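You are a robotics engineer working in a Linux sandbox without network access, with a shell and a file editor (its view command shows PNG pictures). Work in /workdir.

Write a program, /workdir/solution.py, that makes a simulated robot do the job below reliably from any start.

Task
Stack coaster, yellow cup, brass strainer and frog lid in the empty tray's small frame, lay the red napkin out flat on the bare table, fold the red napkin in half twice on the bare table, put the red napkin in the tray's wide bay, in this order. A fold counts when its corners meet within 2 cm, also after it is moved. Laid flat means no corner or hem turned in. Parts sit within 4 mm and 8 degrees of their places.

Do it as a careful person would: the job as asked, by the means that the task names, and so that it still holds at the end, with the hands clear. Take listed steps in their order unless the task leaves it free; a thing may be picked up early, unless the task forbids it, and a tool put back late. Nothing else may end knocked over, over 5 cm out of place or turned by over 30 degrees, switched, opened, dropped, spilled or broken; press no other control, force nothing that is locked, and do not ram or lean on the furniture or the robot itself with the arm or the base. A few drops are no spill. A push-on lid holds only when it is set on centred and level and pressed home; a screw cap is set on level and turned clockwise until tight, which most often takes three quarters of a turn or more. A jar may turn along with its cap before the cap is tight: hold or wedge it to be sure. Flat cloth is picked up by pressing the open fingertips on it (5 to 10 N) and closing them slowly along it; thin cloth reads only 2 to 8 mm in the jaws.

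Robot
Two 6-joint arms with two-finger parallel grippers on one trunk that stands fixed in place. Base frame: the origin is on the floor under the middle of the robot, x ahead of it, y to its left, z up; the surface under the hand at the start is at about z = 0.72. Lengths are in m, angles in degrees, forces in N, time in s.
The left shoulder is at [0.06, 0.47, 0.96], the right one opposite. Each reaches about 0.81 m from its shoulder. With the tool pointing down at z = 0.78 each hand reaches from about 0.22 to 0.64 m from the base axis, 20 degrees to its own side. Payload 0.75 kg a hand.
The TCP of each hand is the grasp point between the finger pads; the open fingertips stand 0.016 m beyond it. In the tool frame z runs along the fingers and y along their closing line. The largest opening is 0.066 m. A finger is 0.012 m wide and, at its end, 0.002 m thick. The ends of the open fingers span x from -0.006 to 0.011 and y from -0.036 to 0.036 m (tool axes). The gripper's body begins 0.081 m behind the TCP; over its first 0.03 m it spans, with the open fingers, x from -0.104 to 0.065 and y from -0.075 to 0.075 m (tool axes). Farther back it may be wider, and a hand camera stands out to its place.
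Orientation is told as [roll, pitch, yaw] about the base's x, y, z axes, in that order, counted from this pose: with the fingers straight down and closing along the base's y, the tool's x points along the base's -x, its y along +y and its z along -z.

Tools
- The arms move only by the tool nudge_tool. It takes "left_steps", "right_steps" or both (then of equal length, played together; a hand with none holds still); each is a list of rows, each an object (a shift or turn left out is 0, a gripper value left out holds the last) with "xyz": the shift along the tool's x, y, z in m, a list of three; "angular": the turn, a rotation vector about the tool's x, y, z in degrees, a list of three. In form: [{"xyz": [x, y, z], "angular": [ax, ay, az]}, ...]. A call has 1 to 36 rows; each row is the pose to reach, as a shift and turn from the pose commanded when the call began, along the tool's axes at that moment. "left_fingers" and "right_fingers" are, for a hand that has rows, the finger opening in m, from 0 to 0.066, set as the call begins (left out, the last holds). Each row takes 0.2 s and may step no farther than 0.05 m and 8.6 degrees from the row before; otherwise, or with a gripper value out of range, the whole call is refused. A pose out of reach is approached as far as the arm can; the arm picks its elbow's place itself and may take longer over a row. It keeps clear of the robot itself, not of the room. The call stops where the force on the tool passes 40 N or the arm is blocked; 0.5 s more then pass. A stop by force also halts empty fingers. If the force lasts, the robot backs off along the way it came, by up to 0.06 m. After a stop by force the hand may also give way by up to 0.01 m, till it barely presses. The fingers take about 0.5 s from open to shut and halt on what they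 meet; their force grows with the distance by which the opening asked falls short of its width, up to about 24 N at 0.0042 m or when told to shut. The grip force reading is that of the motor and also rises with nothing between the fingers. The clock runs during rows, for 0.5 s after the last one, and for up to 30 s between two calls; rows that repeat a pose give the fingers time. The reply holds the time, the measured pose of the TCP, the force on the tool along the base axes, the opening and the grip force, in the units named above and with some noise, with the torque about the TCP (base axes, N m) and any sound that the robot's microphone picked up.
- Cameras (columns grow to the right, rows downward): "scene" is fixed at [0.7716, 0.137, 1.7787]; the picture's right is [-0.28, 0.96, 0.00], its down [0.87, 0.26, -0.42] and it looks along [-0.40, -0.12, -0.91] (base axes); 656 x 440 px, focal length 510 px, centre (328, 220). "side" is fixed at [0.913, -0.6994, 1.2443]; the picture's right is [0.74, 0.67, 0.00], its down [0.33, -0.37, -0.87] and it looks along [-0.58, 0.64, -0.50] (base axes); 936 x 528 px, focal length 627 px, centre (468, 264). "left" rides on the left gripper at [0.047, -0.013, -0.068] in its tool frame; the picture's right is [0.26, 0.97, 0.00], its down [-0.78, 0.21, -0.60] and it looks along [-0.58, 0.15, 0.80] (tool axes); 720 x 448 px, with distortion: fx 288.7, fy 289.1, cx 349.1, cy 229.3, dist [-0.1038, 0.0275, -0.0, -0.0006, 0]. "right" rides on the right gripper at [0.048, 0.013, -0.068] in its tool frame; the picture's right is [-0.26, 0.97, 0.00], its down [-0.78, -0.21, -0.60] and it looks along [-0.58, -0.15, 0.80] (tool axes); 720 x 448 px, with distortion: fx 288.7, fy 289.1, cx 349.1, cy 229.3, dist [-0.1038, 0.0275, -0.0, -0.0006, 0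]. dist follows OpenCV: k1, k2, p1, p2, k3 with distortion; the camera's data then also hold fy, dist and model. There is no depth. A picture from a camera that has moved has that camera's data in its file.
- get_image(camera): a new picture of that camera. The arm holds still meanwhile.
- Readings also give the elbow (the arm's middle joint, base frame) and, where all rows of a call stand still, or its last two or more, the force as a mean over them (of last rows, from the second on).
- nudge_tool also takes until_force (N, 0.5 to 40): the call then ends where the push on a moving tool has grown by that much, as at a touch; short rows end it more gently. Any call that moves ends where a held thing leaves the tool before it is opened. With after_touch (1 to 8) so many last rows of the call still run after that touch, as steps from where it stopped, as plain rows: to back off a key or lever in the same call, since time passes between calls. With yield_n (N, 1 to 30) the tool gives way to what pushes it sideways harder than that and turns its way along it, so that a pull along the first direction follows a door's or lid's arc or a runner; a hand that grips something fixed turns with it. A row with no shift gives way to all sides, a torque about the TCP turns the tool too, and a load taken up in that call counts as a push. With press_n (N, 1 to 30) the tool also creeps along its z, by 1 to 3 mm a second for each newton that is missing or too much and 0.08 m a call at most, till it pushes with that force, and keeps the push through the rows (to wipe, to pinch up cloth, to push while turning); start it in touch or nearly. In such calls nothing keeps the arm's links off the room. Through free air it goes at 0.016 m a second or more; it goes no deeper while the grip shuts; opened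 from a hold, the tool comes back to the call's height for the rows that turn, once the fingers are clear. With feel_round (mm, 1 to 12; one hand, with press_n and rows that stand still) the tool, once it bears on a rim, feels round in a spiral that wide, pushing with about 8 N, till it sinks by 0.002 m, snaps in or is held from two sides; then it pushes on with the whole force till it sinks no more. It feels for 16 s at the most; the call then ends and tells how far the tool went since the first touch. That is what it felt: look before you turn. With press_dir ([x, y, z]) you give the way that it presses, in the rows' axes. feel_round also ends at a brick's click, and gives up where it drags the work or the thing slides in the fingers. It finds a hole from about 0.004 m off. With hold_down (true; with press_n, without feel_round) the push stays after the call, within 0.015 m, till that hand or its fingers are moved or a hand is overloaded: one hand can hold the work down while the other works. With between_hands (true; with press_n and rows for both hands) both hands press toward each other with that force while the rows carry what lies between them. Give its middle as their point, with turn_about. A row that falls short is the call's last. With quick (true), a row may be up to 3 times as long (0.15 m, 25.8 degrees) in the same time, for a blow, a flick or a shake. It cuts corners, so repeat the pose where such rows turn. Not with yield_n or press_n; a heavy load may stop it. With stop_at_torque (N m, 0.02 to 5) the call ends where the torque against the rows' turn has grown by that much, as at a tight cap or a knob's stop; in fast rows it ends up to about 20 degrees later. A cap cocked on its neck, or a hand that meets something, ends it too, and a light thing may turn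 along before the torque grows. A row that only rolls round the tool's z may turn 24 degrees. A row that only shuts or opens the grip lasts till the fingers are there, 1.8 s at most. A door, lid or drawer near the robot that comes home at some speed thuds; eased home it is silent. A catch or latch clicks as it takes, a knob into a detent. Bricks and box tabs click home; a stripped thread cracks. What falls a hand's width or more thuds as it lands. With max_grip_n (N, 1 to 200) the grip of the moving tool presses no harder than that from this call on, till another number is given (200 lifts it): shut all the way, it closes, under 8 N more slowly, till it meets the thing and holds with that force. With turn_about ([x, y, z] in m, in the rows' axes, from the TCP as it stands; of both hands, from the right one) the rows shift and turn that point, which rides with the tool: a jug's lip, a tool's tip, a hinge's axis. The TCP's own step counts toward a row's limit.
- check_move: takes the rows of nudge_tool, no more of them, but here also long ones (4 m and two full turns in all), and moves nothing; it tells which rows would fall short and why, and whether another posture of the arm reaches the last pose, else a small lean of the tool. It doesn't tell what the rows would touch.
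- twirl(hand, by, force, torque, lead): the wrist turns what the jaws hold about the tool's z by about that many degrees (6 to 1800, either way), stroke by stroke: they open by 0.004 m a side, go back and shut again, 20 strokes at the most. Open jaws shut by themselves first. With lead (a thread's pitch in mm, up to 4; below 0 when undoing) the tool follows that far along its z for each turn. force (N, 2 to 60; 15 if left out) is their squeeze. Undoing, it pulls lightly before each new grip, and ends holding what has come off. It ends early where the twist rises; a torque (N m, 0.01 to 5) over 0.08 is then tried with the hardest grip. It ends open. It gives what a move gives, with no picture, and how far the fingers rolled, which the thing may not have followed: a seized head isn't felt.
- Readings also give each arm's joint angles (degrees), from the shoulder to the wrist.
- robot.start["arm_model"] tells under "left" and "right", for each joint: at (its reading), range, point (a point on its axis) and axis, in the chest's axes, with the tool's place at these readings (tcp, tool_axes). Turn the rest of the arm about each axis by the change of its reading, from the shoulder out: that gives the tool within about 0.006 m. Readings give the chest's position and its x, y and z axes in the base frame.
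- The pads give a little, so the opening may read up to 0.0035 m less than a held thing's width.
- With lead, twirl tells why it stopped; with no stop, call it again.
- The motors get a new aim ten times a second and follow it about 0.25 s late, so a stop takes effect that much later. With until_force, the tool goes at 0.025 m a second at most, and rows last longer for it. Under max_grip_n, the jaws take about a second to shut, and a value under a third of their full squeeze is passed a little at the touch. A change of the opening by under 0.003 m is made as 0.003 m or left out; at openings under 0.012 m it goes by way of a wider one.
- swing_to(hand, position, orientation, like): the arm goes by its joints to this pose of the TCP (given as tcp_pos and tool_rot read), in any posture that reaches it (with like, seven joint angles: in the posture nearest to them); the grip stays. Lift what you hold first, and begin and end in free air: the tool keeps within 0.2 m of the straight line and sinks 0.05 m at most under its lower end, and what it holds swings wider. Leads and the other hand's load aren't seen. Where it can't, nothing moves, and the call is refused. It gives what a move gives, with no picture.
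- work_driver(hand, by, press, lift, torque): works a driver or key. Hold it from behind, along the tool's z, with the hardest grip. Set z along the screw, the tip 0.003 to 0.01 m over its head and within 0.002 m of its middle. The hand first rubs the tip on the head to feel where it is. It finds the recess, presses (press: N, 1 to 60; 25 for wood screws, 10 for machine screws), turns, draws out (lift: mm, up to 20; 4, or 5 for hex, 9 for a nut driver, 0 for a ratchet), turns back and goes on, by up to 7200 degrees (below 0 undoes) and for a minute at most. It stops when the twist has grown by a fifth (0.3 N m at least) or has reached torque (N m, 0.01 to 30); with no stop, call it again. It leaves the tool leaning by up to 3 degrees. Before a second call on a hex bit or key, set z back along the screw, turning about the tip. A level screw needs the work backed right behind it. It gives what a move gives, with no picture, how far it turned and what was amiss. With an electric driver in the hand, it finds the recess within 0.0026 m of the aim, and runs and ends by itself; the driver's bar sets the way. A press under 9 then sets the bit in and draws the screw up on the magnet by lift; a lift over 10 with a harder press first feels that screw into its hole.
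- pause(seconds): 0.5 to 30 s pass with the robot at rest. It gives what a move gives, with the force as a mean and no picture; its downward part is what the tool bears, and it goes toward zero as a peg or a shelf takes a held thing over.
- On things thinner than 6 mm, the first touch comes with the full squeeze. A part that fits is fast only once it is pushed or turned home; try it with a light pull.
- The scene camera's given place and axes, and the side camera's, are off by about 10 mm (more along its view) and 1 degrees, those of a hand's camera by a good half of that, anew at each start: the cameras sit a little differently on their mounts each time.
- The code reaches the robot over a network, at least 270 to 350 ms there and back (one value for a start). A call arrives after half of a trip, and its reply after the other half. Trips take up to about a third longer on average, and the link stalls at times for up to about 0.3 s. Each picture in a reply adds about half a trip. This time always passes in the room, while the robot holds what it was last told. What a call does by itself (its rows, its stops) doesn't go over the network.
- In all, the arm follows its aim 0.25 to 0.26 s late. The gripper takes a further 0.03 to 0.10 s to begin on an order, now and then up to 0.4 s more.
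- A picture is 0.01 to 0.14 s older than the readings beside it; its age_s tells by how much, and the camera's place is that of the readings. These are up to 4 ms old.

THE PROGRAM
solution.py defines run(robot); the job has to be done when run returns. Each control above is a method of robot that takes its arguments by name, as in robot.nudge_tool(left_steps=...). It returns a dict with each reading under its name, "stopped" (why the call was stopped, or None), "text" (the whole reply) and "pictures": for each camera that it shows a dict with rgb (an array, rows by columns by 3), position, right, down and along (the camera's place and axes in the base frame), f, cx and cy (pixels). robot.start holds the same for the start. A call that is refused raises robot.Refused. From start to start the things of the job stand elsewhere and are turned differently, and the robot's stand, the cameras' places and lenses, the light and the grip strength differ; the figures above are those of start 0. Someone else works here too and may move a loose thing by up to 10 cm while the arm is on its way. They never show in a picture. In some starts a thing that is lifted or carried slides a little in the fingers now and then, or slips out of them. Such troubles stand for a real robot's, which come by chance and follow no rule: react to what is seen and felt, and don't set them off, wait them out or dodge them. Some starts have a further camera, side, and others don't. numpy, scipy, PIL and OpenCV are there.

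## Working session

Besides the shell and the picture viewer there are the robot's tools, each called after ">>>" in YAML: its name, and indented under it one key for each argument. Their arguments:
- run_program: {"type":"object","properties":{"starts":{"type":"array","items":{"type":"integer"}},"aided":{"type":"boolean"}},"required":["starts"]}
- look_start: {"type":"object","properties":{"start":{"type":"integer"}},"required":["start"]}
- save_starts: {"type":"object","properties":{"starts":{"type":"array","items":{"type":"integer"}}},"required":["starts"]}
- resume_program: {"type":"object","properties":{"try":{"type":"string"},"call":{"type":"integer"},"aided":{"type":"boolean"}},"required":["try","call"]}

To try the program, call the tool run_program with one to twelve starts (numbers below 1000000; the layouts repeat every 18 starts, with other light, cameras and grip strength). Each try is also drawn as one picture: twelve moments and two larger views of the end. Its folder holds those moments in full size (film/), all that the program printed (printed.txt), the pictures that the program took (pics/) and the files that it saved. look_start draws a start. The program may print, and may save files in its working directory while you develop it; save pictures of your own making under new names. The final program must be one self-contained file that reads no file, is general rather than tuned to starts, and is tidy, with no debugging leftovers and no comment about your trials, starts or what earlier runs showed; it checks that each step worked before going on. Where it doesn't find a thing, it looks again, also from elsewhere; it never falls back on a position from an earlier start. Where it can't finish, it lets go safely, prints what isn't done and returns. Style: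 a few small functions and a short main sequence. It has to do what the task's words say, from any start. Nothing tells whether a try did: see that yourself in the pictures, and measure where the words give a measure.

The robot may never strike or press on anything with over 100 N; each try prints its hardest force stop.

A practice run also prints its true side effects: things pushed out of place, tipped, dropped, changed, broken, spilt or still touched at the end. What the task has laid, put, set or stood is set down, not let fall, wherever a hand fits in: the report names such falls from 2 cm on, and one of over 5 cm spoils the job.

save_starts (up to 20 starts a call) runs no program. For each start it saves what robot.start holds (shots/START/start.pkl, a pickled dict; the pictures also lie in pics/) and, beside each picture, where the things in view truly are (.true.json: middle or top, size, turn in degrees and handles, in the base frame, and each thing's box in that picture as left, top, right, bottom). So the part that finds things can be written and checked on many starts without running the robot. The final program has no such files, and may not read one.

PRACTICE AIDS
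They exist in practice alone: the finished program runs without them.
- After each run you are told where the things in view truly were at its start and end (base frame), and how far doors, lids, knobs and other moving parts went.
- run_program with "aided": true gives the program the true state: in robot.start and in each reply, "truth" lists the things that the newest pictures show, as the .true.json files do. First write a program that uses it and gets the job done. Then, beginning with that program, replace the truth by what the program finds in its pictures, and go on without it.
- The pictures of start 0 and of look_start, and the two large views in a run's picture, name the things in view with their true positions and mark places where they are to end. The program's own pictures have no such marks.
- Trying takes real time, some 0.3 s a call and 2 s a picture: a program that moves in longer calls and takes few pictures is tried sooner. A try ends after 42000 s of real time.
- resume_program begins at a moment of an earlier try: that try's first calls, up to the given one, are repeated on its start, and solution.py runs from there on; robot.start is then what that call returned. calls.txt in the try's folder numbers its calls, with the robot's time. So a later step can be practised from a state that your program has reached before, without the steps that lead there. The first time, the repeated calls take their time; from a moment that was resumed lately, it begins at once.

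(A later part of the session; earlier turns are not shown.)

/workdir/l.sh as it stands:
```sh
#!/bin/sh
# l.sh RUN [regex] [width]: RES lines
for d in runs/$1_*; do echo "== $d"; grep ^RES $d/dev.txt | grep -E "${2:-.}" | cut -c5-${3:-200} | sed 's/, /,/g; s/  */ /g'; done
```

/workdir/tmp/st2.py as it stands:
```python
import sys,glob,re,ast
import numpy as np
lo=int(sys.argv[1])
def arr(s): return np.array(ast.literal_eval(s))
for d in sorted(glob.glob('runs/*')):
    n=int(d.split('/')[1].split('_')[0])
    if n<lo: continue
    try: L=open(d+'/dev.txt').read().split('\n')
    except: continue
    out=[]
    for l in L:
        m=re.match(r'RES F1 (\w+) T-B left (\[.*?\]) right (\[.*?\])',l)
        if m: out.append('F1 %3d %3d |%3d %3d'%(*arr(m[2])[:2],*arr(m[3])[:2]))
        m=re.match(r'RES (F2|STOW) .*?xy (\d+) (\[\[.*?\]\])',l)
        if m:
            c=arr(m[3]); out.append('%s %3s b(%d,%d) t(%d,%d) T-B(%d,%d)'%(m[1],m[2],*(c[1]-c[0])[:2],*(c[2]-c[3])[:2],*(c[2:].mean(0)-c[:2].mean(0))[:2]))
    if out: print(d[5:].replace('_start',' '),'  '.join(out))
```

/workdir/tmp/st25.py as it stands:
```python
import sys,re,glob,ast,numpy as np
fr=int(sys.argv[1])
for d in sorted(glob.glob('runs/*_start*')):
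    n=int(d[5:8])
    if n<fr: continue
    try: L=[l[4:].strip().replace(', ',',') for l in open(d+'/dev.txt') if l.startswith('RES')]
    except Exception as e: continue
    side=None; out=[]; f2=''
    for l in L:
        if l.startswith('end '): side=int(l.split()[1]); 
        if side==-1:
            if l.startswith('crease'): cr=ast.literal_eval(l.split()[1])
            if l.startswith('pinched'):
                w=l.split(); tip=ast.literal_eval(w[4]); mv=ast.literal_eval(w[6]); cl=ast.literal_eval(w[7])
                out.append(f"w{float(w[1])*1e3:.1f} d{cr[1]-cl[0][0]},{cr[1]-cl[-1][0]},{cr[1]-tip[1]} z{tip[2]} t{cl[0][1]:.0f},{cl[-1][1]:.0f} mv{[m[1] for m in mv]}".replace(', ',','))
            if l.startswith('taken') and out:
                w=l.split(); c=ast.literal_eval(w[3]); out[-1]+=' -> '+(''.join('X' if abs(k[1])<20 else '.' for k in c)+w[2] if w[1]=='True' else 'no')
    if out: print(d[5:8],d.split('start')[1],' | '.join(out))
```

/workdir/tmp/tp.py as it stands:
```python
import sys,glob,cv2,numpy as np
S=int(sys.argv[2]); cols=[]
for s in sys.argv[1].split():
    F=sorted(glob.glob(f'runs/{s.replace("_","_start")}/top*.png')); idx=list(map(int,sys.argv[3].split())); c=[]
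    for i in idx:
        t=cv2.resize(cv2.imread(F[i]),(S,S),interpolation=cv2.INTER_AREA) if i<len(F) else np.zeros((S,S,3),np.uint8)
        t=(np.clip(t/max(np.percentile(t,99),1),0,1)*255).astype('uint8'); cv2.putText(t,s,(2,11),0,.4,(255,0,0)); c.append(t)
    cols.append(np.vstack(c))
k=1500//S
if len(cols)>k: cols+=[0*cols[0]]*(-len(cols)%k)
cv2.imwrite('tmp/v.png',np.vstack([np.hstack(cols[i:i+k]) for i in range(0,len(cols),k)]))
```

>>> run_program:
  starts: [386,387,388,389,390,391,392,393,394,395,396,397]
  aided: true

```text
start 386: the program ran to its end; ended at 687 s after 379 calls; force stops 0; side effects: none; picture: runs/248_start386/film.png
truly, at the start (base frame, m): wooden coaster middle [0.657, 0.248, 0.728], turned 128.0 degrees; yellow guest cup middle [0.572, 0.064, 0.745], turned -69.0 degrees; brass strainer middle [0.431, 0.086, 0.736], turned 15.0 degrees; frog lid middle [0.372, -0.037, 0.737], turned 28.0 degrees; red napkin middle [0.461, -0.353, 0.738], its own corners [[0.388, -0.277, 0.749], [0.378, -0.414, 0.748], [0.536, -0.43, 0.725], [0.537, -0.28, 0.73]], 31% lying open; bare table top [0.493, 0.04, 0.72], turned -90.0 degrees; tray's wide bay top [0.385, 0.364, 0.726], turned -90.0 degrees; guest tray middle [0.385, 0.32, 0.728], turned -90.0 degrees; spare wooden slat middle [0.692, 0.385, 0.886], turned -90.0 degrees; bamboo dish middle [0.464, -0.354, 0.731], turned -92.0 degrees
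truly, at the end (base frame, m): wooden coaster middle [0.386, 0.225, 0.734], turned -90.0 degrees; yellow guest cup middle [0.386, 0.225, 0.765], turned -107.0 degrees; brass strainer middle [0.385, 0.225, 0.784], turned 24.0 degrees; frog lid middle [0.385, 0.225, 0.811], turned 79.0 degrees; red napkin middle [0.39, 0.359, 0.73], its own corners [[0.464, 0.431, 0.732], [0.462, 0.419, 0.728], [0.461, 0.409, 0.737], [0.462, 0.416, 0.73]], 27% lying open; bare table top [0.493, 0.04, 0.72], turned -90.0 degrees; tray's wide bay top [0.385, 0.364, 0.726], turned -90.0 degrees; guest tray middle [0.385, 0.32, 0.728], turned -90.0 degrees; bamboo dish middle [0.464, -0.354, 0.731], turned -92.0 degrees
truly, parts that move: tea scale tare button slides from 0 (shut) to 2 (open) mm: -0 at the start, -0 to -0 on the way, -0 at the end

start 387: the program ran to its end; ended at 832 s after 462 calls; force stops 0; side effects: none; picture: runs/248_start387/film.png
truly, at the start (base frame, m): wooden coaster middle [0.688, 0.188, 0.728], turned -2.0 degrees; yellow guest cup middle [0.61, -0.067, 0.745], turned -25.0 degrees; brass strainer middle [0.486, -0.085, 0.736], turned -78.0 degrees; frog lid middle [0.357, -0.051, 0.737], turned 148.0 degrees; red napkin middle [0.455, -0.385, 0.738], its own corners [[0.392, -0.301, 0.749], [0.366, -0.436, 0.748], [0.521, -0.471, 0.725], [0.539, -0.322, 0.73]], 32% lying open; bare table top [0.493, -0.06, 0.72], turned -90.0 degrees; tray's wide bay top [0.385, 0.264, 0.726], turned -90.0 degrees; bamboo dish middle [0.458, -0.387, 0.731], turned -98.0 degrees; box lid middle [0.62, -0.63, 0.806], turned -85.0 degrees; guest tray middle [0.385, 0.22, 0.728], turned -90.0 degrees; gift box middle [0.62, -0.63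, 0.768], turned -85.0 degrees; tea serving jug middle [0.813, -0.369, 0.764], turned -130.0 degrees
truly, at the end (base frame, m): wooden coaster middle [0.385, 0.126, 0.734], turned 90.0 degrees; yellow guest cup middle [0.385, 0.127, 0.765], turned 29.0 degrees; brass strainer middle [0.385, 0.125, 0.784], turned -29.0 degrees; frog lid middle [0.385, 0.125, 0.811], turned 122.0 degrees; red napkin middle [0.4, 0.267, 0.735], its own corners [[0.471, 0.312, 0.729], [0.468, 0.299, 0.726], [0.475, 0.319, 0.737], [0.477, 0.307, 0.737]], 25% lying open; bare table top [0.493, -0.06, 0.72], turned -90.0 degrees; tray's wide bay top [0.385, 0.264, 0.726], turned -90.0 degrees; guest tray middle [0.385, 0.22, 0.728], turned -90.0 degrees; bamboo dish middle [0.458, -0.387, 0.731], turned -98.0 degrees
truly, parts that move: tea scale tare button slides from 0 (shut) to 2 (open) mm: -0 at the start, -0 to -0 on the way, -0 at the end

start 388: the program ran to its end; ended at 670 s after 358 calls; force stops 0; side effects: none; picture: runs/248_start388/film.png
truly, at the start (base frame, m): wooden coaster middle [0.609, 0.159, 0.728], turned -112.0 degrees; yellow guest cup middle [0.548, 0.054, 0.745], turned -56.0 degrees; brass strainer middle [0.45, -0.07, 0.736], turned -137.0 degrees; frog lid middle [0.358, -0.062, 0.737], turned 112.0 degrees; red napkin middle [0.438, -0.402, 0.738], its own corners [[0.39, -0.308, 0.749], [0.342, -0.437, 0.748], [0.489, -0.497, 0.725], [0.532, -0.353, 0.73]], 31% lying open; bare table top [0.493, -0.06, 0.72], turned -90.0 degrees; tray's wide bay top [0.385, 0.264, 0.726], turned -90.0 degrees; bamboo dish middle [0.441, -0.404, 0.731], turned -108.0 degrees; guest tray middle [0.385, 0.22, 0.728], turned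 -90.0 degrees; spare wooden slat middle [0.691, 0.285, 0.886], turned -90.0 degrees; box lid middle [0.62, -0.63, 0.806], turned -85.0 degrees
truly, at the end (base frame, m): wooden coaster middle [0.384, 0.126, 0.734], turned -90.0 degrees; yellow guest cup middle [0.384, 0.125, 0.765], turned -92.0 degrees; brass strainer middle [0.385, 0.124, 0.784], turned -97.0 degrees; frog lid middle [0.385, 0.123, 0.811], turned 173.0 degrees; red napkin middle [0.399, 0.266, 0.735], its own corners [[0.474, 0.316, 0.738], [0.472, 0.301, 0.731], [0.467, 0.324, 0.736], [0.468, 0.302, 0.733]], 25% lying open; bare table top [0.493, -0.06, 0.72], turned -90.0 degrees; tray's wide bay top [0.385, 0.264, 0.726], turned -90.0 degrees; guest tray middle [0.385, 0.22, 0.728], turned -90.0 degrees; bamboo dish middle [0.441, -0.404, 0.731], turned -108.0 degrees

start 389: the program ran to its end; ended at 267 s after 138 calls; force stops 0; side effects: none; picture: runs/248_start389/film.png
truly, at the start (base frame, m): wooden coaster middle [0.56, 0.356, 0.728], turned -164.0 degrees; yellow guest cup middle [0.623, 0.191, 0.745], turned 65.0 degrees; brass strainer middle [0.452, 0.204, 0.736], turned 111.0 degrees; frog lid middle [0.376, 0.208, 0.737], turned -87.0 degrees; red napkin middle [0.473, -0.171, 0.738], its own corners [[0.427, -0.076, 0.749], [0.376, -0.204, 0.748], [0.52, -0.268, 0.725], [0.568, -0.125, 0.73]], 31% lying open; bare table top [0.493, 0.14, 0.72], turned -90.0 degrees; tray's wide bay top [0.385, 0.464, 0.726], turned -90.0 degrees; spare wooden slat middle [0.691, 0.485, 0.886], turned -90.0 degrees; guest tray middle [0.385, 0.42, 0.728], turned -90.0 degrees; bamboo dish middle [0.475, -0.173, 0.731], turned -110.0 degrees; white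 tea cup middle [0.702, 0.558, 0.872], turned 145.0 degrees; purple-banded tea cup middle [0.665, 0.635, 0.876], turned 171.0 degrees; white-rimmed tasting cup middle [0.795, 0.253, 0.754], turned -160.0 degrees; two-frog rock figurine middle [0.781, 0.523, 0.823], turned -90.0 degrees; wide white-rimmed tea cup middle [0.76, 0.582, 0.838], turned -176.0 degrees; frog tomato figurine middle [0.775, 0.596, 0.873], turned -143.0 degrees
truly, at the end (base frame, m): wooden coaster middle [0.386, 0.326, 0.734], turned -90.0 degrees; yellow guest cup middle [0.387, 0.325, 0.765], turned 29.0 degrees; brass strainer middle [0.388, 0.325, 0.784], turned 121.0 degrees; frog lid middle [0.323, 0.188, 0.733], turned -39.0 degrees; red napkin middle [0.473, -0.171, 0.738], its own corners [[0.427, -0.076, 0.749], [0.376, -0.204, 0.748], [0.52, -0.268, 0.725], [0.568, -0.125, 0.73]], 31% lying open; bare table top [0.493, 0.14, 0.72], turned -90.0 degrees; tray's wide bay top [0.385, 0.463, 0.726], turned -90.0 degrees; guest tray middle [0.385, 0.419, 0.728], turned -90.0 degrees; bamboo dish middle [0.475, -0.173, 0.731], turned -110.0 degrees
truly, parts that move: tea scale tare button slides from 0 (shut) to 2 (open) mm: -0 at the start, -0 to -0 on the way, -0 at the end

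start 390: the program ran to its end; ended at 898 s after 484 calls; force stops 0; side effects: none; picture: runs/248_start390/film.png
truly, at the start (base frame, m): wooden coaster middle [0.642, 0.348, 0.728], turned 148.0 degrees; yellow guest cup middle [0.649, 0.216, 0.745], turned 34.0 degrees; brass strainer middle [0.412, 0.226, 0.736], turned 47.0 degrees; frog lid middle [0.557, 0.168, 0.737], turned 86.0 degrees; red napkin middle [0.606, -0.19, 0.738], its own corners [[0.508, -0.15, 0.749], [0.556, -0.28, 0.748], [0.706, -0.231, 0.725], [0.646, -0.093, 0.73]], 32% lying open; bare table top [0.593, 0.14, 0.72], turned -90.0 degrees; tray's wide bay top [0.485, 0.464, 0.726], turned -90.0 degrees; guest tray middle [0.485, 0.42, 0.728], turned -90.0 degrees; bamboo dish middle [0.609, -0.19, 0.731], turned -68.0 degrees; spare wooden slat middle [0.792, 0.485, 0.886], turned -90.0 degrees
truly, at the end (base frame, m): wooden coaster middle [0.486, 0.325, 0.734], turned -89.0 degrees; yellow guest cup middle [0.487, 0.324, 0.765], turned -1.0 degrees; brass strainer middle [0.487, 0.325, 0.784], turned 61.0 degrees; frog lid middle [0.488, 0.324, 0.811], turned 113.0 degrees; red napkin middle [0.403, 0.058, 0.726], its own corners [[0.453, 0.132, 0.722], [0.453, 0.136, 0.721], [0.45, 0.13, 0.729], [0.454, 0.13, 0.728]], 25% lying open; bare table top [0.593, 0.14, 0.72], turned -90.0 degrees; tray's wide bay top [0.486, 0.464, 0.726], turned -90.0 degrees
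truly, parts that move: tea scale tare button slides from 0 (shut) to 2 (open) mm: -0 at the start, -0 to -0 on the way, -0 at the end

start 391: the program ran to its end; ended at 636 s after 349 calls; force stops 0; side effects: none; picture: runs/248_start391/film.png
truly, at the start (base frame, m): wooden coaster middle [0.427, 0.164, 0.728], turned 154.0 degrees; yellow guest cup middle [0.625, 0.213, 0.745], turned 80.0 degrees; brass strainer middle [0.518, 0.205, 0.736], turned 169.0 degrees; frog lid middle [0.614, 0.354, 0.737], turned -107.0 degrees; red napkin middle [0.493, -0.187, 0.738], its own corners [[0.414, -0.117, 0.749], [0.416, -0.255, 0.748], [0.574, -0.259, 0.725], [0.563, -0.108, 0.73]], 31% lying open; bare table top [0.493, 0.14, 0.72], turned -90.0 degrees; tray's wide bay top [0.385, 0.464, 0.726], turned -90.0 degrees; guest tray middle [0.385, 0.42, 0.728], turned -90.0 degrees; spare wooden slat middle [0.691, 0.485, 0.886], turned -90.0 degrees; bamboo dish middle [0.496, -0.188, 0.731], turned -87.0 degrees; white tea cup middle [0.702, 0.558, 0.872], turned 145.0 degrees
truly, at the end (base frame, m): wooden coaster middle [0.387, 0.326, 0.734], turned -90.0 degrees; yellow guest cup middle [0.387, 0.325, 0.765], turned 41.0 degrees; brass strainer middle [0.387, 0.326, 0.784], turned 176.0 degrees; frog lid middle [0.387, 0.326, 0.811], turned -61.0 degrees; red napkin middle [0.402, 0.467, 0.73], its own corners [[0.469, 0.539, 0.73], [0.474, 0.525, 0.732], [0.464, 0.526, 0.738], [0.469, 0.532, 0.731]], 26% lying open; bare table top [0.493, 0.14, 0.72], turned -90.0 degrees; tray's wide bay top [0.385, 0.464, 0.726], turned -90.0 degrees; guest tray middle [0.385, 0.42, 0.728], turned -90.0 degrees; bamboo dish middle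 [0.496, -0.188, 0.731], turned -87.0 degrees
truly, parts that move: tea scale tare button slides from 0 (shut) to 2 (open) mm: -0 at the start, -0 to -0 on the way, -0 at the end

start 392: the program ran to its end; ended at 798 s after 433 calls; force stops 0; side effects: none; picture: runs/248_start392/film.png
truly, at the start (base frame, m): wooden coaster middle [0.545, 0.385, 0.728], turned -138.0 degrees; yellow guest cup middle [0.568, 0.152, 0.745], turned 175.0 degrees; brass strainer middle [0.452, 0.167, 0.736], turned -127.0 degrees; frog lid middle [0.362, 0.115, 0.737], turned -78.0 degrees; red napkin middle [0.384, -0.202, 0.738], its own corners [[0.315, -0.122, 0.749], [0.299, -0.259, 0.748], [0.456, -0.283, 0.725], [0.464, -0.133, 0.73]], 31% lying open; bare table top [0.493, 0.14, 0.72], turned -90.0 degrees; tray's wide bay top [0.385, 0.464, 0.726], turned -90.0 degrees; bamboo dish middle [0.387, -0.203, 0.731], turned -94.0 degrees; guest tray middle [0.385, 0.42, 0.728], turned -90.0 degrees; spare wooden slat middle [0.692, 0.485, 0.886], turned -90.0 degrees; white tea cup middle [0.702, 0.558, 0.872], turned 145.0 degrees
truly, at the end (base frame, m): wooden coaster middle [0.384, 0.325, 0.734], turned -90.0 degrees; yellow guest cup middle [0.385, 0.324, 0.765], turned 142.0 degrees; brass strainer middle [0.385, 0.324, 0.784], turned -113.0 degrees; frog lid middle [0.385, 0.325, 0.811], turned -33.0 degrees; red napkin middle [0.387, 0.461, 0.731], its own corners [[0.436, 0.545, 0.735], [0.441, 0.531, 0.727], [0.448, 0.525, 0.734], [0.472, 0.51, 0.727]], 28% lying open; bare table top [0.493, 0.14, 0.72], turned -90.0 degrees; tray's wide bay top [0.385, 0.464, 0.726], turned -90.0 degrees; bamboo dish middle [0.387, -0.203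, 0.731], turned -94.0 degrees; guest tray middle [0.385, 0.42, 0.728], turned -90.0 degrees
truly, parts that move: tea scale tare button slides from 0 (shut) to 2 (open) mm: -0 at the start, -0 to -0 on the way, -0 at the end

start 393: the program ran to its end; ended at 708 s after 398 calls; force stops 1, the hardest at 40 N; side effects: none; picture: runs/248_start393/film.png
truly, at the start (base frame, m): wooden coaster middle [0.642, 0.343, 0.728], turned 5.0 degrees; yellow guest cup middle [0.613, 0.081, 0.745], turned -7.0 degrees; brass strainer middle [0.471, 0.174, 0.736], turned 147.0 degrees; frog lid middle [0.515, 0.046, 0.737], turned 133.0 degrees; red napkin middle [0.484, -0.222, 0.738], its own corners [[0.421, -0.137, 0.749], [0.394, -0.272, 0.748], [0.549, -0.308, 0.725], [0.568, -0.159, 0.73]], 31% lying open; bare table top [0.543, 0.09, 0.72], turned -90.0 degrees; tray's wide bay top [0.435, 0.414, 0.726], turned -90.0 degrees; bamboo dish middle [0.486, -0.223, 0.731], turned -99.0 degrees; guest tray middle [0.435, 0.37, 0.728], turned -90.0 degrees
truly, at the end (base frame, m): wooden coaster middle [0.434, 0.276, 0.734], turned 90.0 degrees; yellow guest cup middle [0.434, 0.277, 0.765], turned 40.0 degrees; brass strainer middle [0.435, 0.277, 0.784], turned 155.0 degrees; frog lid middle [0.434, 0.277, 0.811], turned 168.0 degrees; red napkin middle [0.433, 0.398, 0.737], its own corners [[0.506, 0.481, 0.727], [0.505, 0.462, 0.727], [0.378, 0.315, 0.73], [0.508, 0.471, 0.727]], 28% lying open; bare table top [0.543, 0.09, 0.72], turned -90.0 degrees; tray's wide bay top [0.435, 0.415, 0.726], turned -90.0 degrees; guest tray middle [0.435, 0.371, 0.728], turned -90.0 degrees; bamboo dish middle [0.475, -0.204, 0.731],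 turned -107.0 degrees
truly, parts that move: tea scale tare button slides from 0 (shut) to 2 (open) mm: -0 at the start, -0 to -0 on the way, -0 at the end

start 394: the program ran to its end; ended at 671 s after 373 calls; force stops 0; side effects: none; picture: runs/248_start394/film.png
truly, at the start (base frame, m): wooden coaster middle [0.504, 0.226, 0.728], turned 80.0 degrees; yellow guest cup middle [0.518, -0.031, 0.745], turned -127.0 degrees; brass strainer middle [0.461, 0.059, 0.736], turned -8.0 degrees; frog lid middle [0.292, 0.017, 0.737], turned 68.0 degrees; red napkin middle [0.444, -0.344, 0.738], its own corners [[0.369, -0.27, 0.749], [0.364, -0.408, 0.748], [0.522, -0.419, 0.725], [0.518, -0.268, 0.73]], 31% lying open; bare table top [0.443, -0.01, 0.72], turned -90.0 degrees; tray's wide bay top [0.335, 0.314, 0.726], turned -90.0 degrees; guest tray middle [0.335, 0.27, 0.728], turned -90.0 degrees; spare wooden slat middle [0.641, 0.335, 0.886], turned -90.0 degrees; bamboo dish middle [0.447, -0.345, 0.731], turned -90.0 degrees; white tea cup middle [0.652, 0.408, 0.872], turned 145.0 degrees; purple-banded tea cup middle [0.615, 0.485, 0.876], turned 171.0 degrees; white-rimmed tasting cup middle [0.745, 0.103, 0.754], turned -160.0 degrees; two-frog rock figurine middle [0.731, 0.373, 0.823], turned -90.0 degrees; wide white-rimmed tea cup middle [0.71, 0.432, 0.838], turned -176.0 degrees
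truly, at the end (base frame, m): wooden coaster middle [0.335, 0.172, 0.734], turned 90.0 degrees; yellow guest cup middle [0.335, 0.171, 0.765], turned -154.0 degrees; brass strainer middle [0.335, 0.171, 0.784], turned -4.0 degrees; frog lid middle [0.335, 0.171, 0.811], turned 126.0 degrees; red napkin middle [0.344, 0.304, 0.73], its own corners [[0.407, 0.375, 0.728], [0.408, 0.366, 0.728], [0.398, 0.379, 0.729], [0.403, 0.383, 0.727]], 27% lying open; bare table top [0.443, -0.01, 0.72], turned -90.0 degrees; tray's wide bay top [0.335, 0.309, 0.726], turned -90.0 degrees; guest tray middle [0.335, 0.265, 0.728], turned -90.0 degrees; bamboo dish middle [0.447, -0.345, 0.731], turned -90.0 degrees
truly, parts that move: tea scale tare button slides from 0 (shut) to 2 (open) mm: -0 at the start, -0 to -0 on the way, -0 at the end

start 395: the program ran to its end; ended at 592 s after 327 calls; force stops 1, the hardest at 45 N; side effects: none; picture: runs/248_start395/film.png
truly, at the start (base frame, m): wooden coaster middle [0.534, 0.303, 0.728], turned 107.0 degrees; yellow guest cup middle [0.534, 0.176, 0.745], turned 163.0 degrees; brass strainer middle [0.458, 0.067, 0.736], turned 55.0 degrees; frog lid middle [0.287, 0.162, 0.737], turned -83.0 degrees; red napkin middle [0.323, -0.311, 0.738], its own corners [[0.264, -0.223, 0.749], [0.231, -0.357, 0.748], [0.383, -0.4, 0.725], [0.41, -0.252, 0.73]], 31% lying open; bare table top [0.443, 0.09, 0.72], turned -90.0 degrees; tray's wide bay top [0.335, 0.414, 0.726], turned -90.0 degrees; spare wooden slat middle [0.642, 0.435, 0.886], turned -90.0 degrees; guest tray middle [0.335, 0.37, 0.728], turned -90.0 degrees; white tea cup middle [0.652, 0.508, 0.872], turned 145.0 degrees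; bamboo dish middle [0.325, -0.312, 0.731], turned -102.0 degrees; purple-banded tea cup middle [0.615, 0.585, 0.876], turned 171.0 degrees; two-frog rock figurine middle [0.731, 0.473, 0.823], turned -90.0 degrees; white-rimmed tasting cup middle [0.745, 0.203, 0.754], turned -160.0 degrees; frog tomato figurine middle [0.725, 0.546, 0.873], turned -143.0 degrees; rose-glazed tea cup middle [0.68, 0.586, 0.837], turned -135.0 degrees
truly, at the end (base frame, m): wooden coaster middle [0.338, 0.272, 0.734], turned 90.0 degrees; yellow guest cup middle [0.338, 0.271, 0.765], turned 158.0 degrees; brass strainer middle [0.339, 0.27, 0.784], turned 65.0 degrees; frog lid middle [0.34, 0.27, 0.811], turned -37.0 degrees; red napkin middle [0.345, 0.412, 0.73], its own corners [[0.412, 0.488, 0.728], [0.416, 0.475, 0.727], [0.408, 0.47, 0.735], [0.408, 0.479, 0.729]], 27% lying open; bare table top [0.443, 0.09, 0.72], turned -90.0 degrees; tray's wide bay top [0.336, 0.409, 0.726], turned -90.0 degrees; bamboo dish middle [0.326, -0.312, 0.731], turned -102.0 degrees; guest tray middle [0.336, 0.365, 0.728], turned -90.0 degrees
truly, parts that move: tea scale tare button slides from 0 (shut) to 2 (open) mm: -0 at the start, -0 to -0 on the way, -0 at the end

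start 396: the program ran to its end; ended at 768 s after 463 calls; force stops 0; side effects: none; picture: runs/248_start396/film.png
truly, at the start (base frame, m): wooden coaster middle [0.597, 0.286, 0.728], turned 164.0 degrees; yellow guest cup middle [0.587, 0.156, 0.745], turned 103.0 degrees; brass strainer middle [0.428, 0.124, 0.736], turned 94.0 degrees; frog lid middle [0.366, 0.035, 0.737], turned -45.0 degrees; red napkin middle [0.399, -0.296, 0.738], its own corners [[0.318, -0.227, 0.749], [0.323, -0.365, 0.748], [0.481, -0.365, 0.725], [0.466, -0.215, 0.73]], 31% lying open; bare table top [0.493, 0.04, 0.72], turned -90.0 degrees; tray's wide bay top [0.385, 0.364, 0.726], turned -90.0 degrees; guest tray middle [0.385, 0.32, 0.728], turned -90.0 degrees; bamboo dish middle [0.402, -0.296, 0.731], turned -86.0 degrees; spare wooden slat middle [0.691, 0.385, 0.886], turned -90.0 degrees; white tea cup middle [0.702, 0.458, 0.872], turned 145.0 degrees
truly, at the end (base frame, m): wooden coaster middle [0.385, 0.227, 0.734], turned -92.0 degrees; yellow guest cup middle [0.385, 0.225, 0.765], turned 66.0 degrees; brass strainer middle [0.384, 0.224, 0.784], turned 119.0 degrees; frog lid middle [0.383, 0.224, 0.811], turned 14.0 degrees; red napkin middle [0.401, 0.363, 0.73], its own corners [[0.462, 0.433, 0.728], [0.464, 0.422, 0.727], [0.469, 0.427, 0.733], [0.475, 0.43, 0.732]], 27% lying open; bare table top [0.493, 0.04, 0.72], turned -90.0 degrees; tray's wide bay top [0.386, 0.364, 0.726], turned -91.0 degrees; guest tray middle [0.385, 0.32, 0.728], turned -91.0 degrees; bamboo dish middle [0.402, -0.296, 0.731], turned -86.0 degrees
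truly, parts that move: tea scale tare button slides from 0 (shut) to 2 (open) mm: -0 at the start, -0 to -0 on the way, -0 at the end

start 397: the program ran to its end; ended at 818 s after 462 calls; force stops 0; side effects: none; picture: runs/248_start397/film.png
truly, at the start (base frame, m): wooden coaster middle [0.575, 0.3, 0.728], turned -81.0 degrees; yellow guest cup middle [0.564, 0.193, 0.745], turned -87.0 degrees; brass strainer middle [0.48, 0.098, 0.736], turned -136.0 degrees; frog lid middle [0.374, 0.106, 0.737], turned -177.0 degrees; red napkin middle [0.407, -0.265, 0.738], its own corners [[0.317, -0.209, 0.749], [0.343, -0.345, 0.748], [0.499, -0.321, 0.725], [0.462, -0.175, 0.73]], 31% lying open; bare table top [0.493, 0.04, 0.72], turned -90.0 degrees; tray's wide bay top [0.385, 0.364, 0.726], turned -90.0 degrees; guest tray middle [0.385, 0.32, 0.728], turned -90.0 degrees; bamboo dish middle [0.41, -0.265, 0.731], turned -77.0 degrees; spare wooden slat middle [0.691, 0.385, 0.886], turned -90.0 degrees; white tea cup middle [0.702, 0.458, 0.872], turned 145.0 degrees; two-frog rock figurine middle [0.781, 0.423, 0.823], turned -90.0 degrees; frog tomato figurine middle [0.775, 0.496, 0.873], turned -143.0 degrees; white-rimmed tasting cup middle [0.795, 0.153, 0.754], turned -160.0 degrees
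truly, at the end (base frame, m): wooden coaster middle [0.384, 0.225, 0.734], turned 90.0 degrees; yellow guest cup middle [0.385, 0.225, 0.765], turned -96.0 degrees; brass strainer middle [0.385, 0.225, 0.784], turned -137.0 degrees; frog lid middle [0.384, 0.225, 0.811], turned -133.0 degrees; red napkin middle [0.386, 0.38, 0.735], its own corners [[0.448, 0.45, 0.737], [0.455, 0.432, 0.727], [0.467, 0.416, 0.743], [0.469, 0.414, 0.735]], 25% lying open; bare table top [0.493, 0.04, 0.72], turned -90.0 degrees; tray's wide bay top [0.385, 0.362, 0.726], turned -90.0 degrees; guest tray middle [0.385, 0.318, 0.728], turned -90.0 degrees; bamboo dish middle [0.41, -0.265, 0.731], turned -77.0 degrees
truly, parts that move: tea scale tare button slides from 0 (shut) to 2 (open) mm: -0 at the start, -0 to -0 on the way, -0 at the end
```

```bash
cd /workdir; cp -r src bak/src_248; python3 tmp/st2.py 248; python3 tmp/st25.py 248; ./l.sh 248 'Trouble|Error' 200 | grep -B1 -v '==' ; for d in $(grep -L 'RES final' runs/{224,225,226,227,230,235,241,242}_*/dev.txt); do echo $d $(grep 'RES.*\(Trouble\|Error\)' $d | tail -1); done
```

```text
248 386 F1  20  10 | 10  12  F2  21 b(19,10) t(-7,2) T-B(3,-3)  STOW  22 b(2,12) t(1,7) T-B(-1,-12)
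248 387 F1   8   7 |  1  16  F2  13 b(8,9) t(3,-7) T-B(0,5)  STOW  21 b(3,13) t(2,-12) T-B(6,7)
248 388 F1   6  11 | 14  16  F2  15 b(5,10) t(-2,-15) T-B(2,1)  STOW  23 b(2,15) t(1,-22) T-B(-5,4)
248 390 F1  10   7 |  8  10  F2  14 b(2,13) t(1,-2) T-B(-2,-6)  STOW   6 b(0,-4) t(5,0) T-B(-1,-4)
248 391 F1   3  11 |  1  10  F2  18 b(-1,13) t(-13,8) T-B(1,7)  STOW  14 b(-5,14) t(5,6) T-B(-5,-3)
248 392 F1   4  13 | -4  25  F2  25 b(2,16) t(0,-7) T-B(14,9)  STOW  50 b(-5,14) t(24,-15) T-B(21,-20)
248 393 F1   5  11 | 11  24  F2 146 b(23,12) t(63,131) T-B(-15,-62)  STOW 209 b(1,19) t(130,156) T-B(-62,-78)
248 394 F1   7   9 |  4  12  F2  21 b(6,10) t(-5,1) T-B(-1,14)  STOW  17 b(-1,9) t(5,4) T-B(-7,10)
248 395 F1   8   9 |  8   9  F2  17 b(9,8) t(-11,11) T-B(-6,4)  STOW  18 b(-4,13) t(0,9) T-B(-6,-7)
248 396 F1   4  12 |  8  12  F2  23 b(5,10) t(-4,7) T-B(8,13)  STOW  13 b(-2,11) t(6,3) T-B(9,1)
248 397 F1   0  10 |  9  18  F2  24 b(4,6) t(-7,12) T-B(10,-12)  STOW  41 b(-7,18) t(2,-2) T-B(16,-26)
248 386 w2.7 d12,18,20 z7 t-11,-13 mv[-5,-2,-2,2] -> XXXX[0.0027,0.0024]
248 387 w2.5 d11,20,24 z10 t-11,-13 mv[-3,-3,1,2] -> .XXX[0.0029,0.0025]
248 388 w2.4 d12,19,19 z7 t-11,-13 mv[-2,-3,-2,2] -> XXXX[0.0027,0.0021]
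248 390 w2.2 d8,19,22 z11 t-11,-14 mv[1,3,1,3] -> .XXX[0.0019,0.0022] | w0.0 d-5,0,0 z10 t-9,-11 mv[-9,-6,3,-15] -> no | w1.6 d7,11,10 z13 t-5,-7 mv[-4,-5,0,-5] -> ..XX[0.0019,0.0016] | w2.2 d13,15,16 z9 t-7,-8 mv[4,4,3,3] -> ..XX[0.0019,0.0019]
248 391 w2.3 d12,22,23 z7 t-11,-14 mv[-10,-12,-14,1] -> XXXX[0.0026,0.0023]
248 392 w3.5 d11,13,13 z9 t-11,-13 mv[-2,-2,-5,7] -> ...X[0.0019,0.0035] | w3.5 d13,13,16 z8 t-9,-10 mv[0,0,0,4] -> ..XX[0.0019,0.0027] | w10.0 d15,20,19 z4 t-5,-6 mv[6,6,6,13] -> ..XX[0.0019,0.0095] | w1.9 d11,18,19 z6 t-7,-9 mv[-3,-4,-3,-3] -> XXXX[0.0027,0.0022]
248 393 w1.9 d16,4,42 z8 t-11,-15 mv[-22,-17,-22,-9] -> .XX.[0.0019,0.0019] | w2.3 d11,17,16 z11 t-9,-11 mv[3,10,7,10] -> XXX.[0.0023,0.0023]
248 394 w2.4 d7,18,19 z4 t-11,-13 mv[-4,-4,-5,1] -> XXXX[0.0029,0.0024]
248 395 w2.1 d13,17,20 z12 t-11,-12 mv[2,3,-5,3] -> XXXX[0.0023,0.0021]
248 396 w2.7 d-4,3,6 z11 t-11,-12 mv[1,2,1,2] -> XXXX[0.0024,0.0027]
248 397 w2.3 d11,20,20 z4 t-11,-13 mv[-9,-6,-6,4] -> ..XX[0.0018,0.0023] | w1.8 d11,19,18 z8 t-9,-12 mv[-7,-8,-7,-1] -> ..XX[0.0018,0.0018] | w0.0 d6,20,19 z4 t-5,-7 mv[-8,-8,-8,-10] -> no | w1.4 d11,15,17 z12 t-7,-8 mv[-8,-8,-8,-6] -> XXXX[0.003,0.0014]
== runs/248_start389
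Trouble cannot find the lid
== runs/248_start390
Trouble cannot pick up the folded napkin
runs/226_start297/dev.txt RES Trouble cannot find the cup
runs/227_start317/dev.txt RES Trouble the strainer does not sit in its place
runs/230_start333/dev.txt RES Trouble cannot find the lid
runs/235_start356/dev.txt RES Trouble the cup does not sit in its place
runs/241_start364/dev.txt RES Trouble the cup does not sit in its place
```

```bash
cd /workdir; grep -v -E 'ease|miss' runs/248_start389/dev.txt | tail -32 | head -22 | cut -c1-210; ./l.sh 248 'end|crease|pinched|taken|ear|far|tow|room|slide' 150 | awk '/==/{p=($0~/390|393/); n=0} p&&n++<30'
```

```text
#108 t=196.9 rt=191 2 {'left_fingers': 0.066} l:[0.3907, 0.3282, 0.857][-3.8, -1.5, -31.1] F[0.0, 1.2, -5.1] w0.066  
#109 t=200.6 rt=193 14 {} l:[0.3832, 0.336, 0.8945][-1.4, 1.2, -75.8] F[0.5, 0.5, -6.0] w0.066  
#110 pic {'camera': 'left'}
#111 t=205.6 rt=196 18 {} l:[0.375, 0.3249, 0.8949][1.2, 1.4, 3.6] F[7.4, -2.8, -0.4] w0.066  
#112 pic {'camera': 'left'}
#113 t=209.9 rt=199 14 {'left_fingers': 0.066} l:[0.3592, 0.2269, 0.8388][0.7, -2.9, -46.6] F[1.1, -1.8, 2.5] w0.066  
#114 pic {'camera': 'left'}
#115 t=212.5 rt=202 6 {'left_fingers': 0.066} l:[0.3767, 0.2099, 0.7691][0.6, -3.0, -46.7] F[-4.8, 4.5, 4.1] w0.066  
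#116 pic {'camera': 'left'}
#117 t=214.1 rt=203 1 {} l:[0.3778, 0.2087, 0.7649][0.6, -3.3, -46.5] F[-4.4, 4.5, 3.1] w0.066  
#118 t=215.5 rt=204 3 {} l:[0.3778, 0.2089, 0.7454][0.5, -3.3, -46.5] F[-4.2, 3.7, 2.9] w0.066  
#119 t=216.8 rt=205 2 {} l:[0.377, 0.2098, 0.7395][0.5, -3.0, -46.6] F[-3.6, 3.0, 3.5] w0.066  
#120 t=218.4 rt=206 1 {'max_grip_n': 22, 'left_fingers': 0.0} l:[0.3785, 0.2102, 0.7391][0.3, -3.2, -46.3] F[-6.0, 4.1, 1.9] w0.0508  ['left_mean force: [-4.07, 3.01, 3.43]', 'right_mean force: [-0.02, 0.16, -0
#121 t=219.8 rt=208 3 {} l:[0.3765, 0.2111, 0.7614][0.2, -2.9, -46.3] F[6.8, -6.3, -6.5] w0.0508  
#122 t=222.9 rt=210 12 {} l:[0.4031, 0.2387, 0.8414][0.4, -3.0, -39.9] F[1.4, -1.3, 1.2] w0.0078 stopped in row 7 (left hand): the held thing left the tool; the commanded pose is now the measured one ['stopped 
#123 t=224.3 rt=211 1 {'left_fingers': 0.066} l:[0.4028, 0.2387, 0.8413][0.3, -2.9, -39.9] F[-0.7, -0.2, 1.4] w0.0659  ['left_mean force: [-0.65, 0.18, 0.57]', 'right_mean force: [0.21, 0.32, -0.06]']
#124 t=228.8 rt=213 18 {'left_fingers': 0.066} l:[0.1642, 0.2227, 0.9826][0.6, 1.9, -77.0] F[0.8, -2.4, -4.1] w0.0659  
#125 pic {'camera': 'scene'}
#126 t=233.2 rt=216 14 {} l:[0.3781, 0.2926, 0.9431][2.0, -17.3, -36.6] F[-6.4, 2.6, 0.6] w0.0659  
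#127 pic {'camera': 'left'}
#128 t=237.4 rt=219 14 {'left_fingers': 0.066} l:[0.1622, 0.2226, 0.9867][0.4, 2.0, -76.8] F[-2.2, 6.2, -3.0] w0.0659  
#129 t=243.5 rt=223 26 {} r:[0.4243, 0.0997, 0.9436][2.3, -36.6, 54.7] F[2.3, 2.6, 3.5] w0.066  
== runs/248_start390
 tow [591,89] [-123,-103] [[542,137],[325,132],[507,-38],[633,90]]
end 1 [472,-27] 87 [[272,2,1],[280,-8,1],[10,-20,9],[-1,-13,11]]
 crease [-27,105]
 pinched 0.0019 hd-94 t23>-68 [-7,91,6] moved [[3,-4,1],[5,-7,0]] [(99,8.1),(99,7.9),(97,8.9),(91,10.0)]
 slide hd-25 t61>119 [72,68,1] [-7,90,17] [[12,0,7],[3,-1,8]]
 slide hd-26 t61>118 [72,67,7] [36,92,6] [[10,-1,6],[2,0,7]]
 slide hd-26 t61>119 [73,67,4] [36,90,25] [[7,-2,6],[-3,3,13]]
 slide hd-3 t49>94 [70,43,-10] [36,21,14] [[29,-6,37],[21,-5,43]]
 taken True [0.0019,0.0019] [[-25,7,-22],[-25,6,-33]] [39,21,95]
 ear [36]
 far [523,71] c [[7,1,1],[12,-9,1],[-194,46,99],[-201,45,105]] tips [[-187,139,74],[-179,63,75]] ['hd-35 t34>-35','hd1 t45>76'] 
 far [523,87] c [[1,4,1],[7,-5,1],[-114,9,102],[-119,7,110]] tips [[-96,99,90],[-106,25,75]] ['hd6 t33>-34','hd0 t28>69'] [0.001
 far [521,92] c [[0,4,1],[7,-5,1],[-68,3,56],[-72,4,66]] tips [[-42,102,37],[-63,16,27]] ['hd33 t39>-22','hd-0 t28>45'] [0.0019,
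 far [521,92] c [[2,4,1],[12,-2,2],[-58,11,38],[-63,12,47]] tips [[-25,109,18],[-52,25,10]] ['hd41 t36>-22','hd-0 t29>54'] [0.00
room 3D 14 xy 14 [[0,-3,1],[2,10,1],[-1,-4,5],[-2,-2,7]] [8,-267,4]
end -1 [497,156] -67 [[9,-1,1],[-2,-8,1],[9,0,5],[7,0,7]]
 crease [-2,133]
 pinched 0.0022 hd-247 t29>86 [42,111,11] moved [[-3,1,0],[-5,3,0],[-3,1,1],[-3,3,0]] [(125,-10.9),(123,-11.2),(116,-12.8),(114
 slide hd23 t52>-105 [71,56,-15] [-13,91,17] [[15,4,1],[1,1,2],[15,5,5],[15,7,6]]
 slide hd30 t54>-104 [71,58,-5] [40,72,7] [[30,10,1],[16,10,1],[36,14,8],[36,16,11]]
 slide hd25 t51>-104 [68,56,-5] [46,82,23] [[29,6,1],[15,7,8],[33,12,6],[32,14,7]]
 slide hd21 t46>-77 [83,31,-18] [65,59,18] [[33,18,1],[49,22,21],[66,16,44],[113,103,13]]
 taken True [0.0019,0.0022] [[-39,53,-16],[-29,10,-24],[-34,-7,-25],[54,-17,43]] [77,60,95]
end -1 [487,123] -108 [[-5,2,1],[-6,-6,1],[6,-17,18],[106,9,12]]
 crease [-21,105]
 pinched 0.0 hd72 t37>57 [15,105,10] moved [[4,-9,0],[8,-6,0],[-4,3,-13],[-108,-15,-7]] [(110,-9.0),(110,-9.0),(109,-9.9),(105,
 taken False [0.0659,0.0] [[-4,13,78],[-8,9,80],[-12,7,76],[-3,10,75]] False
end -1 [492,115] -109 [[-9,1,1],[-5,-3,1],[-5,-7,5],[-8,3,5]]
 crease [-6,122]
== runs/248_start393
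end 1 [450,-76] 97 [[270,-8,4],[281,-14,6],[15,-15,13],[-7,-1,5]]
 crease [-18,122]
 pinched 0.0019 hd-83 t22>-58 [5,109,6] moved [[-1,3,1],[1,0,1]] [(117,7.4),(118,7.7),(112,9.1),(112,9.5)]
 slide hd1 t55>137 [53,78,-9] [-9,96,16] [[17,6,12],[0,15,5]]
 slide hd5 t52>135 [54,73,-7] [34,93,9] [[15,16,7],[1,32,2]]
 slide hd7 t52>135 [53,73,-10] [41,98,24] [[10,52,7],[-9,47,4]]
 slide hd6 t45>104 [61,49,-18] [34,22,14] [[27,-11,12],[-10,18,4]]
 taken True [0.0019,0.0019] [[-28,-15,-5],[-1,-44,-25]] [38,22,95]
 ear [31]
 far [451,37] c [[6,18,1],[9,-4,2],[-210,30,69],[-243,75,1]] tips [[-191,129,72],[-189,53,75]] ['hd-36 t37>-37','hd1 t45>77'] [0
 far [452,46] c [[-3,21,1],[6,-3,1],[-119,3,78],[-180,103,11]] tips [[-94,101,92],[-99,27,78]] ['hd5 t33>-35','hd-0 t28>69'] [0.
 far [452,46] c [[-3,21,1],[8,-2,1],[-63,0,33],[-148,76,36]] tips [[-31,99,40],[-44,24,27]] ['hd41 t34>-33','hd-1 t16>58'] [0.00
 far [452,46] c [[-3,20,2],[9,-3,1],[-57,-2,22],[-140,84,42]] tips [[-23,95,17],[-40,25,17]] ['hd43 t34>-32','hd1 t16>76'] [0.00
room 3D 151 xy 146 [[-4,25,1],[19,37,1],[24,34,1],[-39,-97,40]] [1,-354,11]
end -1 [457,51] -102 [[13,23,1],[-4,3,1],[-2,-3,1],[139,32,40]]
 crease [32,143]
 pinched 0.0019 hd77 t25>40 [81,101,8] moved [[8,-22,0],[6,-17,0],[11,-22,1],[-1,-9,-4]] [(127,-11.1),(131,-11.4),(135,-13.3),(
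 slide hd13 t56>-90 [99,42,-40] [-13,100,22] [[22,27,1],[3,13,1],[8,2,1],[128,26,35]]
 slide hd14 t55>-90 [103,37,-36] [47,105,6] [[22,27,1],[3,13,1],[8,2,1],[128,28,35]]
 slide hd15 t55>-90 [102,38,-35] [48,104,23] [[21,29,1],[3,12,1],[9,4,1],[127,34,36]]
 slide hd-12 t58>-90 [92,41,-40] [51,28,18] [[31,15,11],[26,-13,19],[39,-22,20],[142,43,36]]
 taken True [0.0019,0.0019] [[-13,35,-11],[-47,10,-9],[-51,10,-5],[38,-51,72]] [60,28,95]
end -1 [482,20] -107 [[4,28,1],[-10,5,2],[-2,-4,2],[121,44,37]]
 crease [14,145]
 pinched 0.0023 hd73 t23>46 [29,129,11] moved [[-1,3,0],[-5,10,-1],[-6,7,1],[-12,10,7]] [(134,-8.7),(136,-8.7),(133,-10.5),(128
 slide hd28 t53>-96 [83,45,-14] [-13,99,23] [[19,25,2],[3,11,1],[9,3,1],[128,43,36]]
 slide hd30 t53>-98 [85,42,-8] [47,102,7] [[19,25,1],[3,11,1],[9,3,1],[127,46,35]]
 slide hd31 t54>-99 [85,44,-9] [48,104,25] [[19,25,1],[2,10,1],[9,3,1],[134,51,39]]
 slide hd-17 t58>-95 [84,46,-35] [51,26,19] [[42,4,25],[19,2,39],[30,-10,38],[141,61,39]]
```

```bash
cd /workdir; python3 tmp/tp.py '248_387 248_388 248_390 248_392 248_393 248_397' 245 '0 1 2 3'
```

```text
(no output)
```

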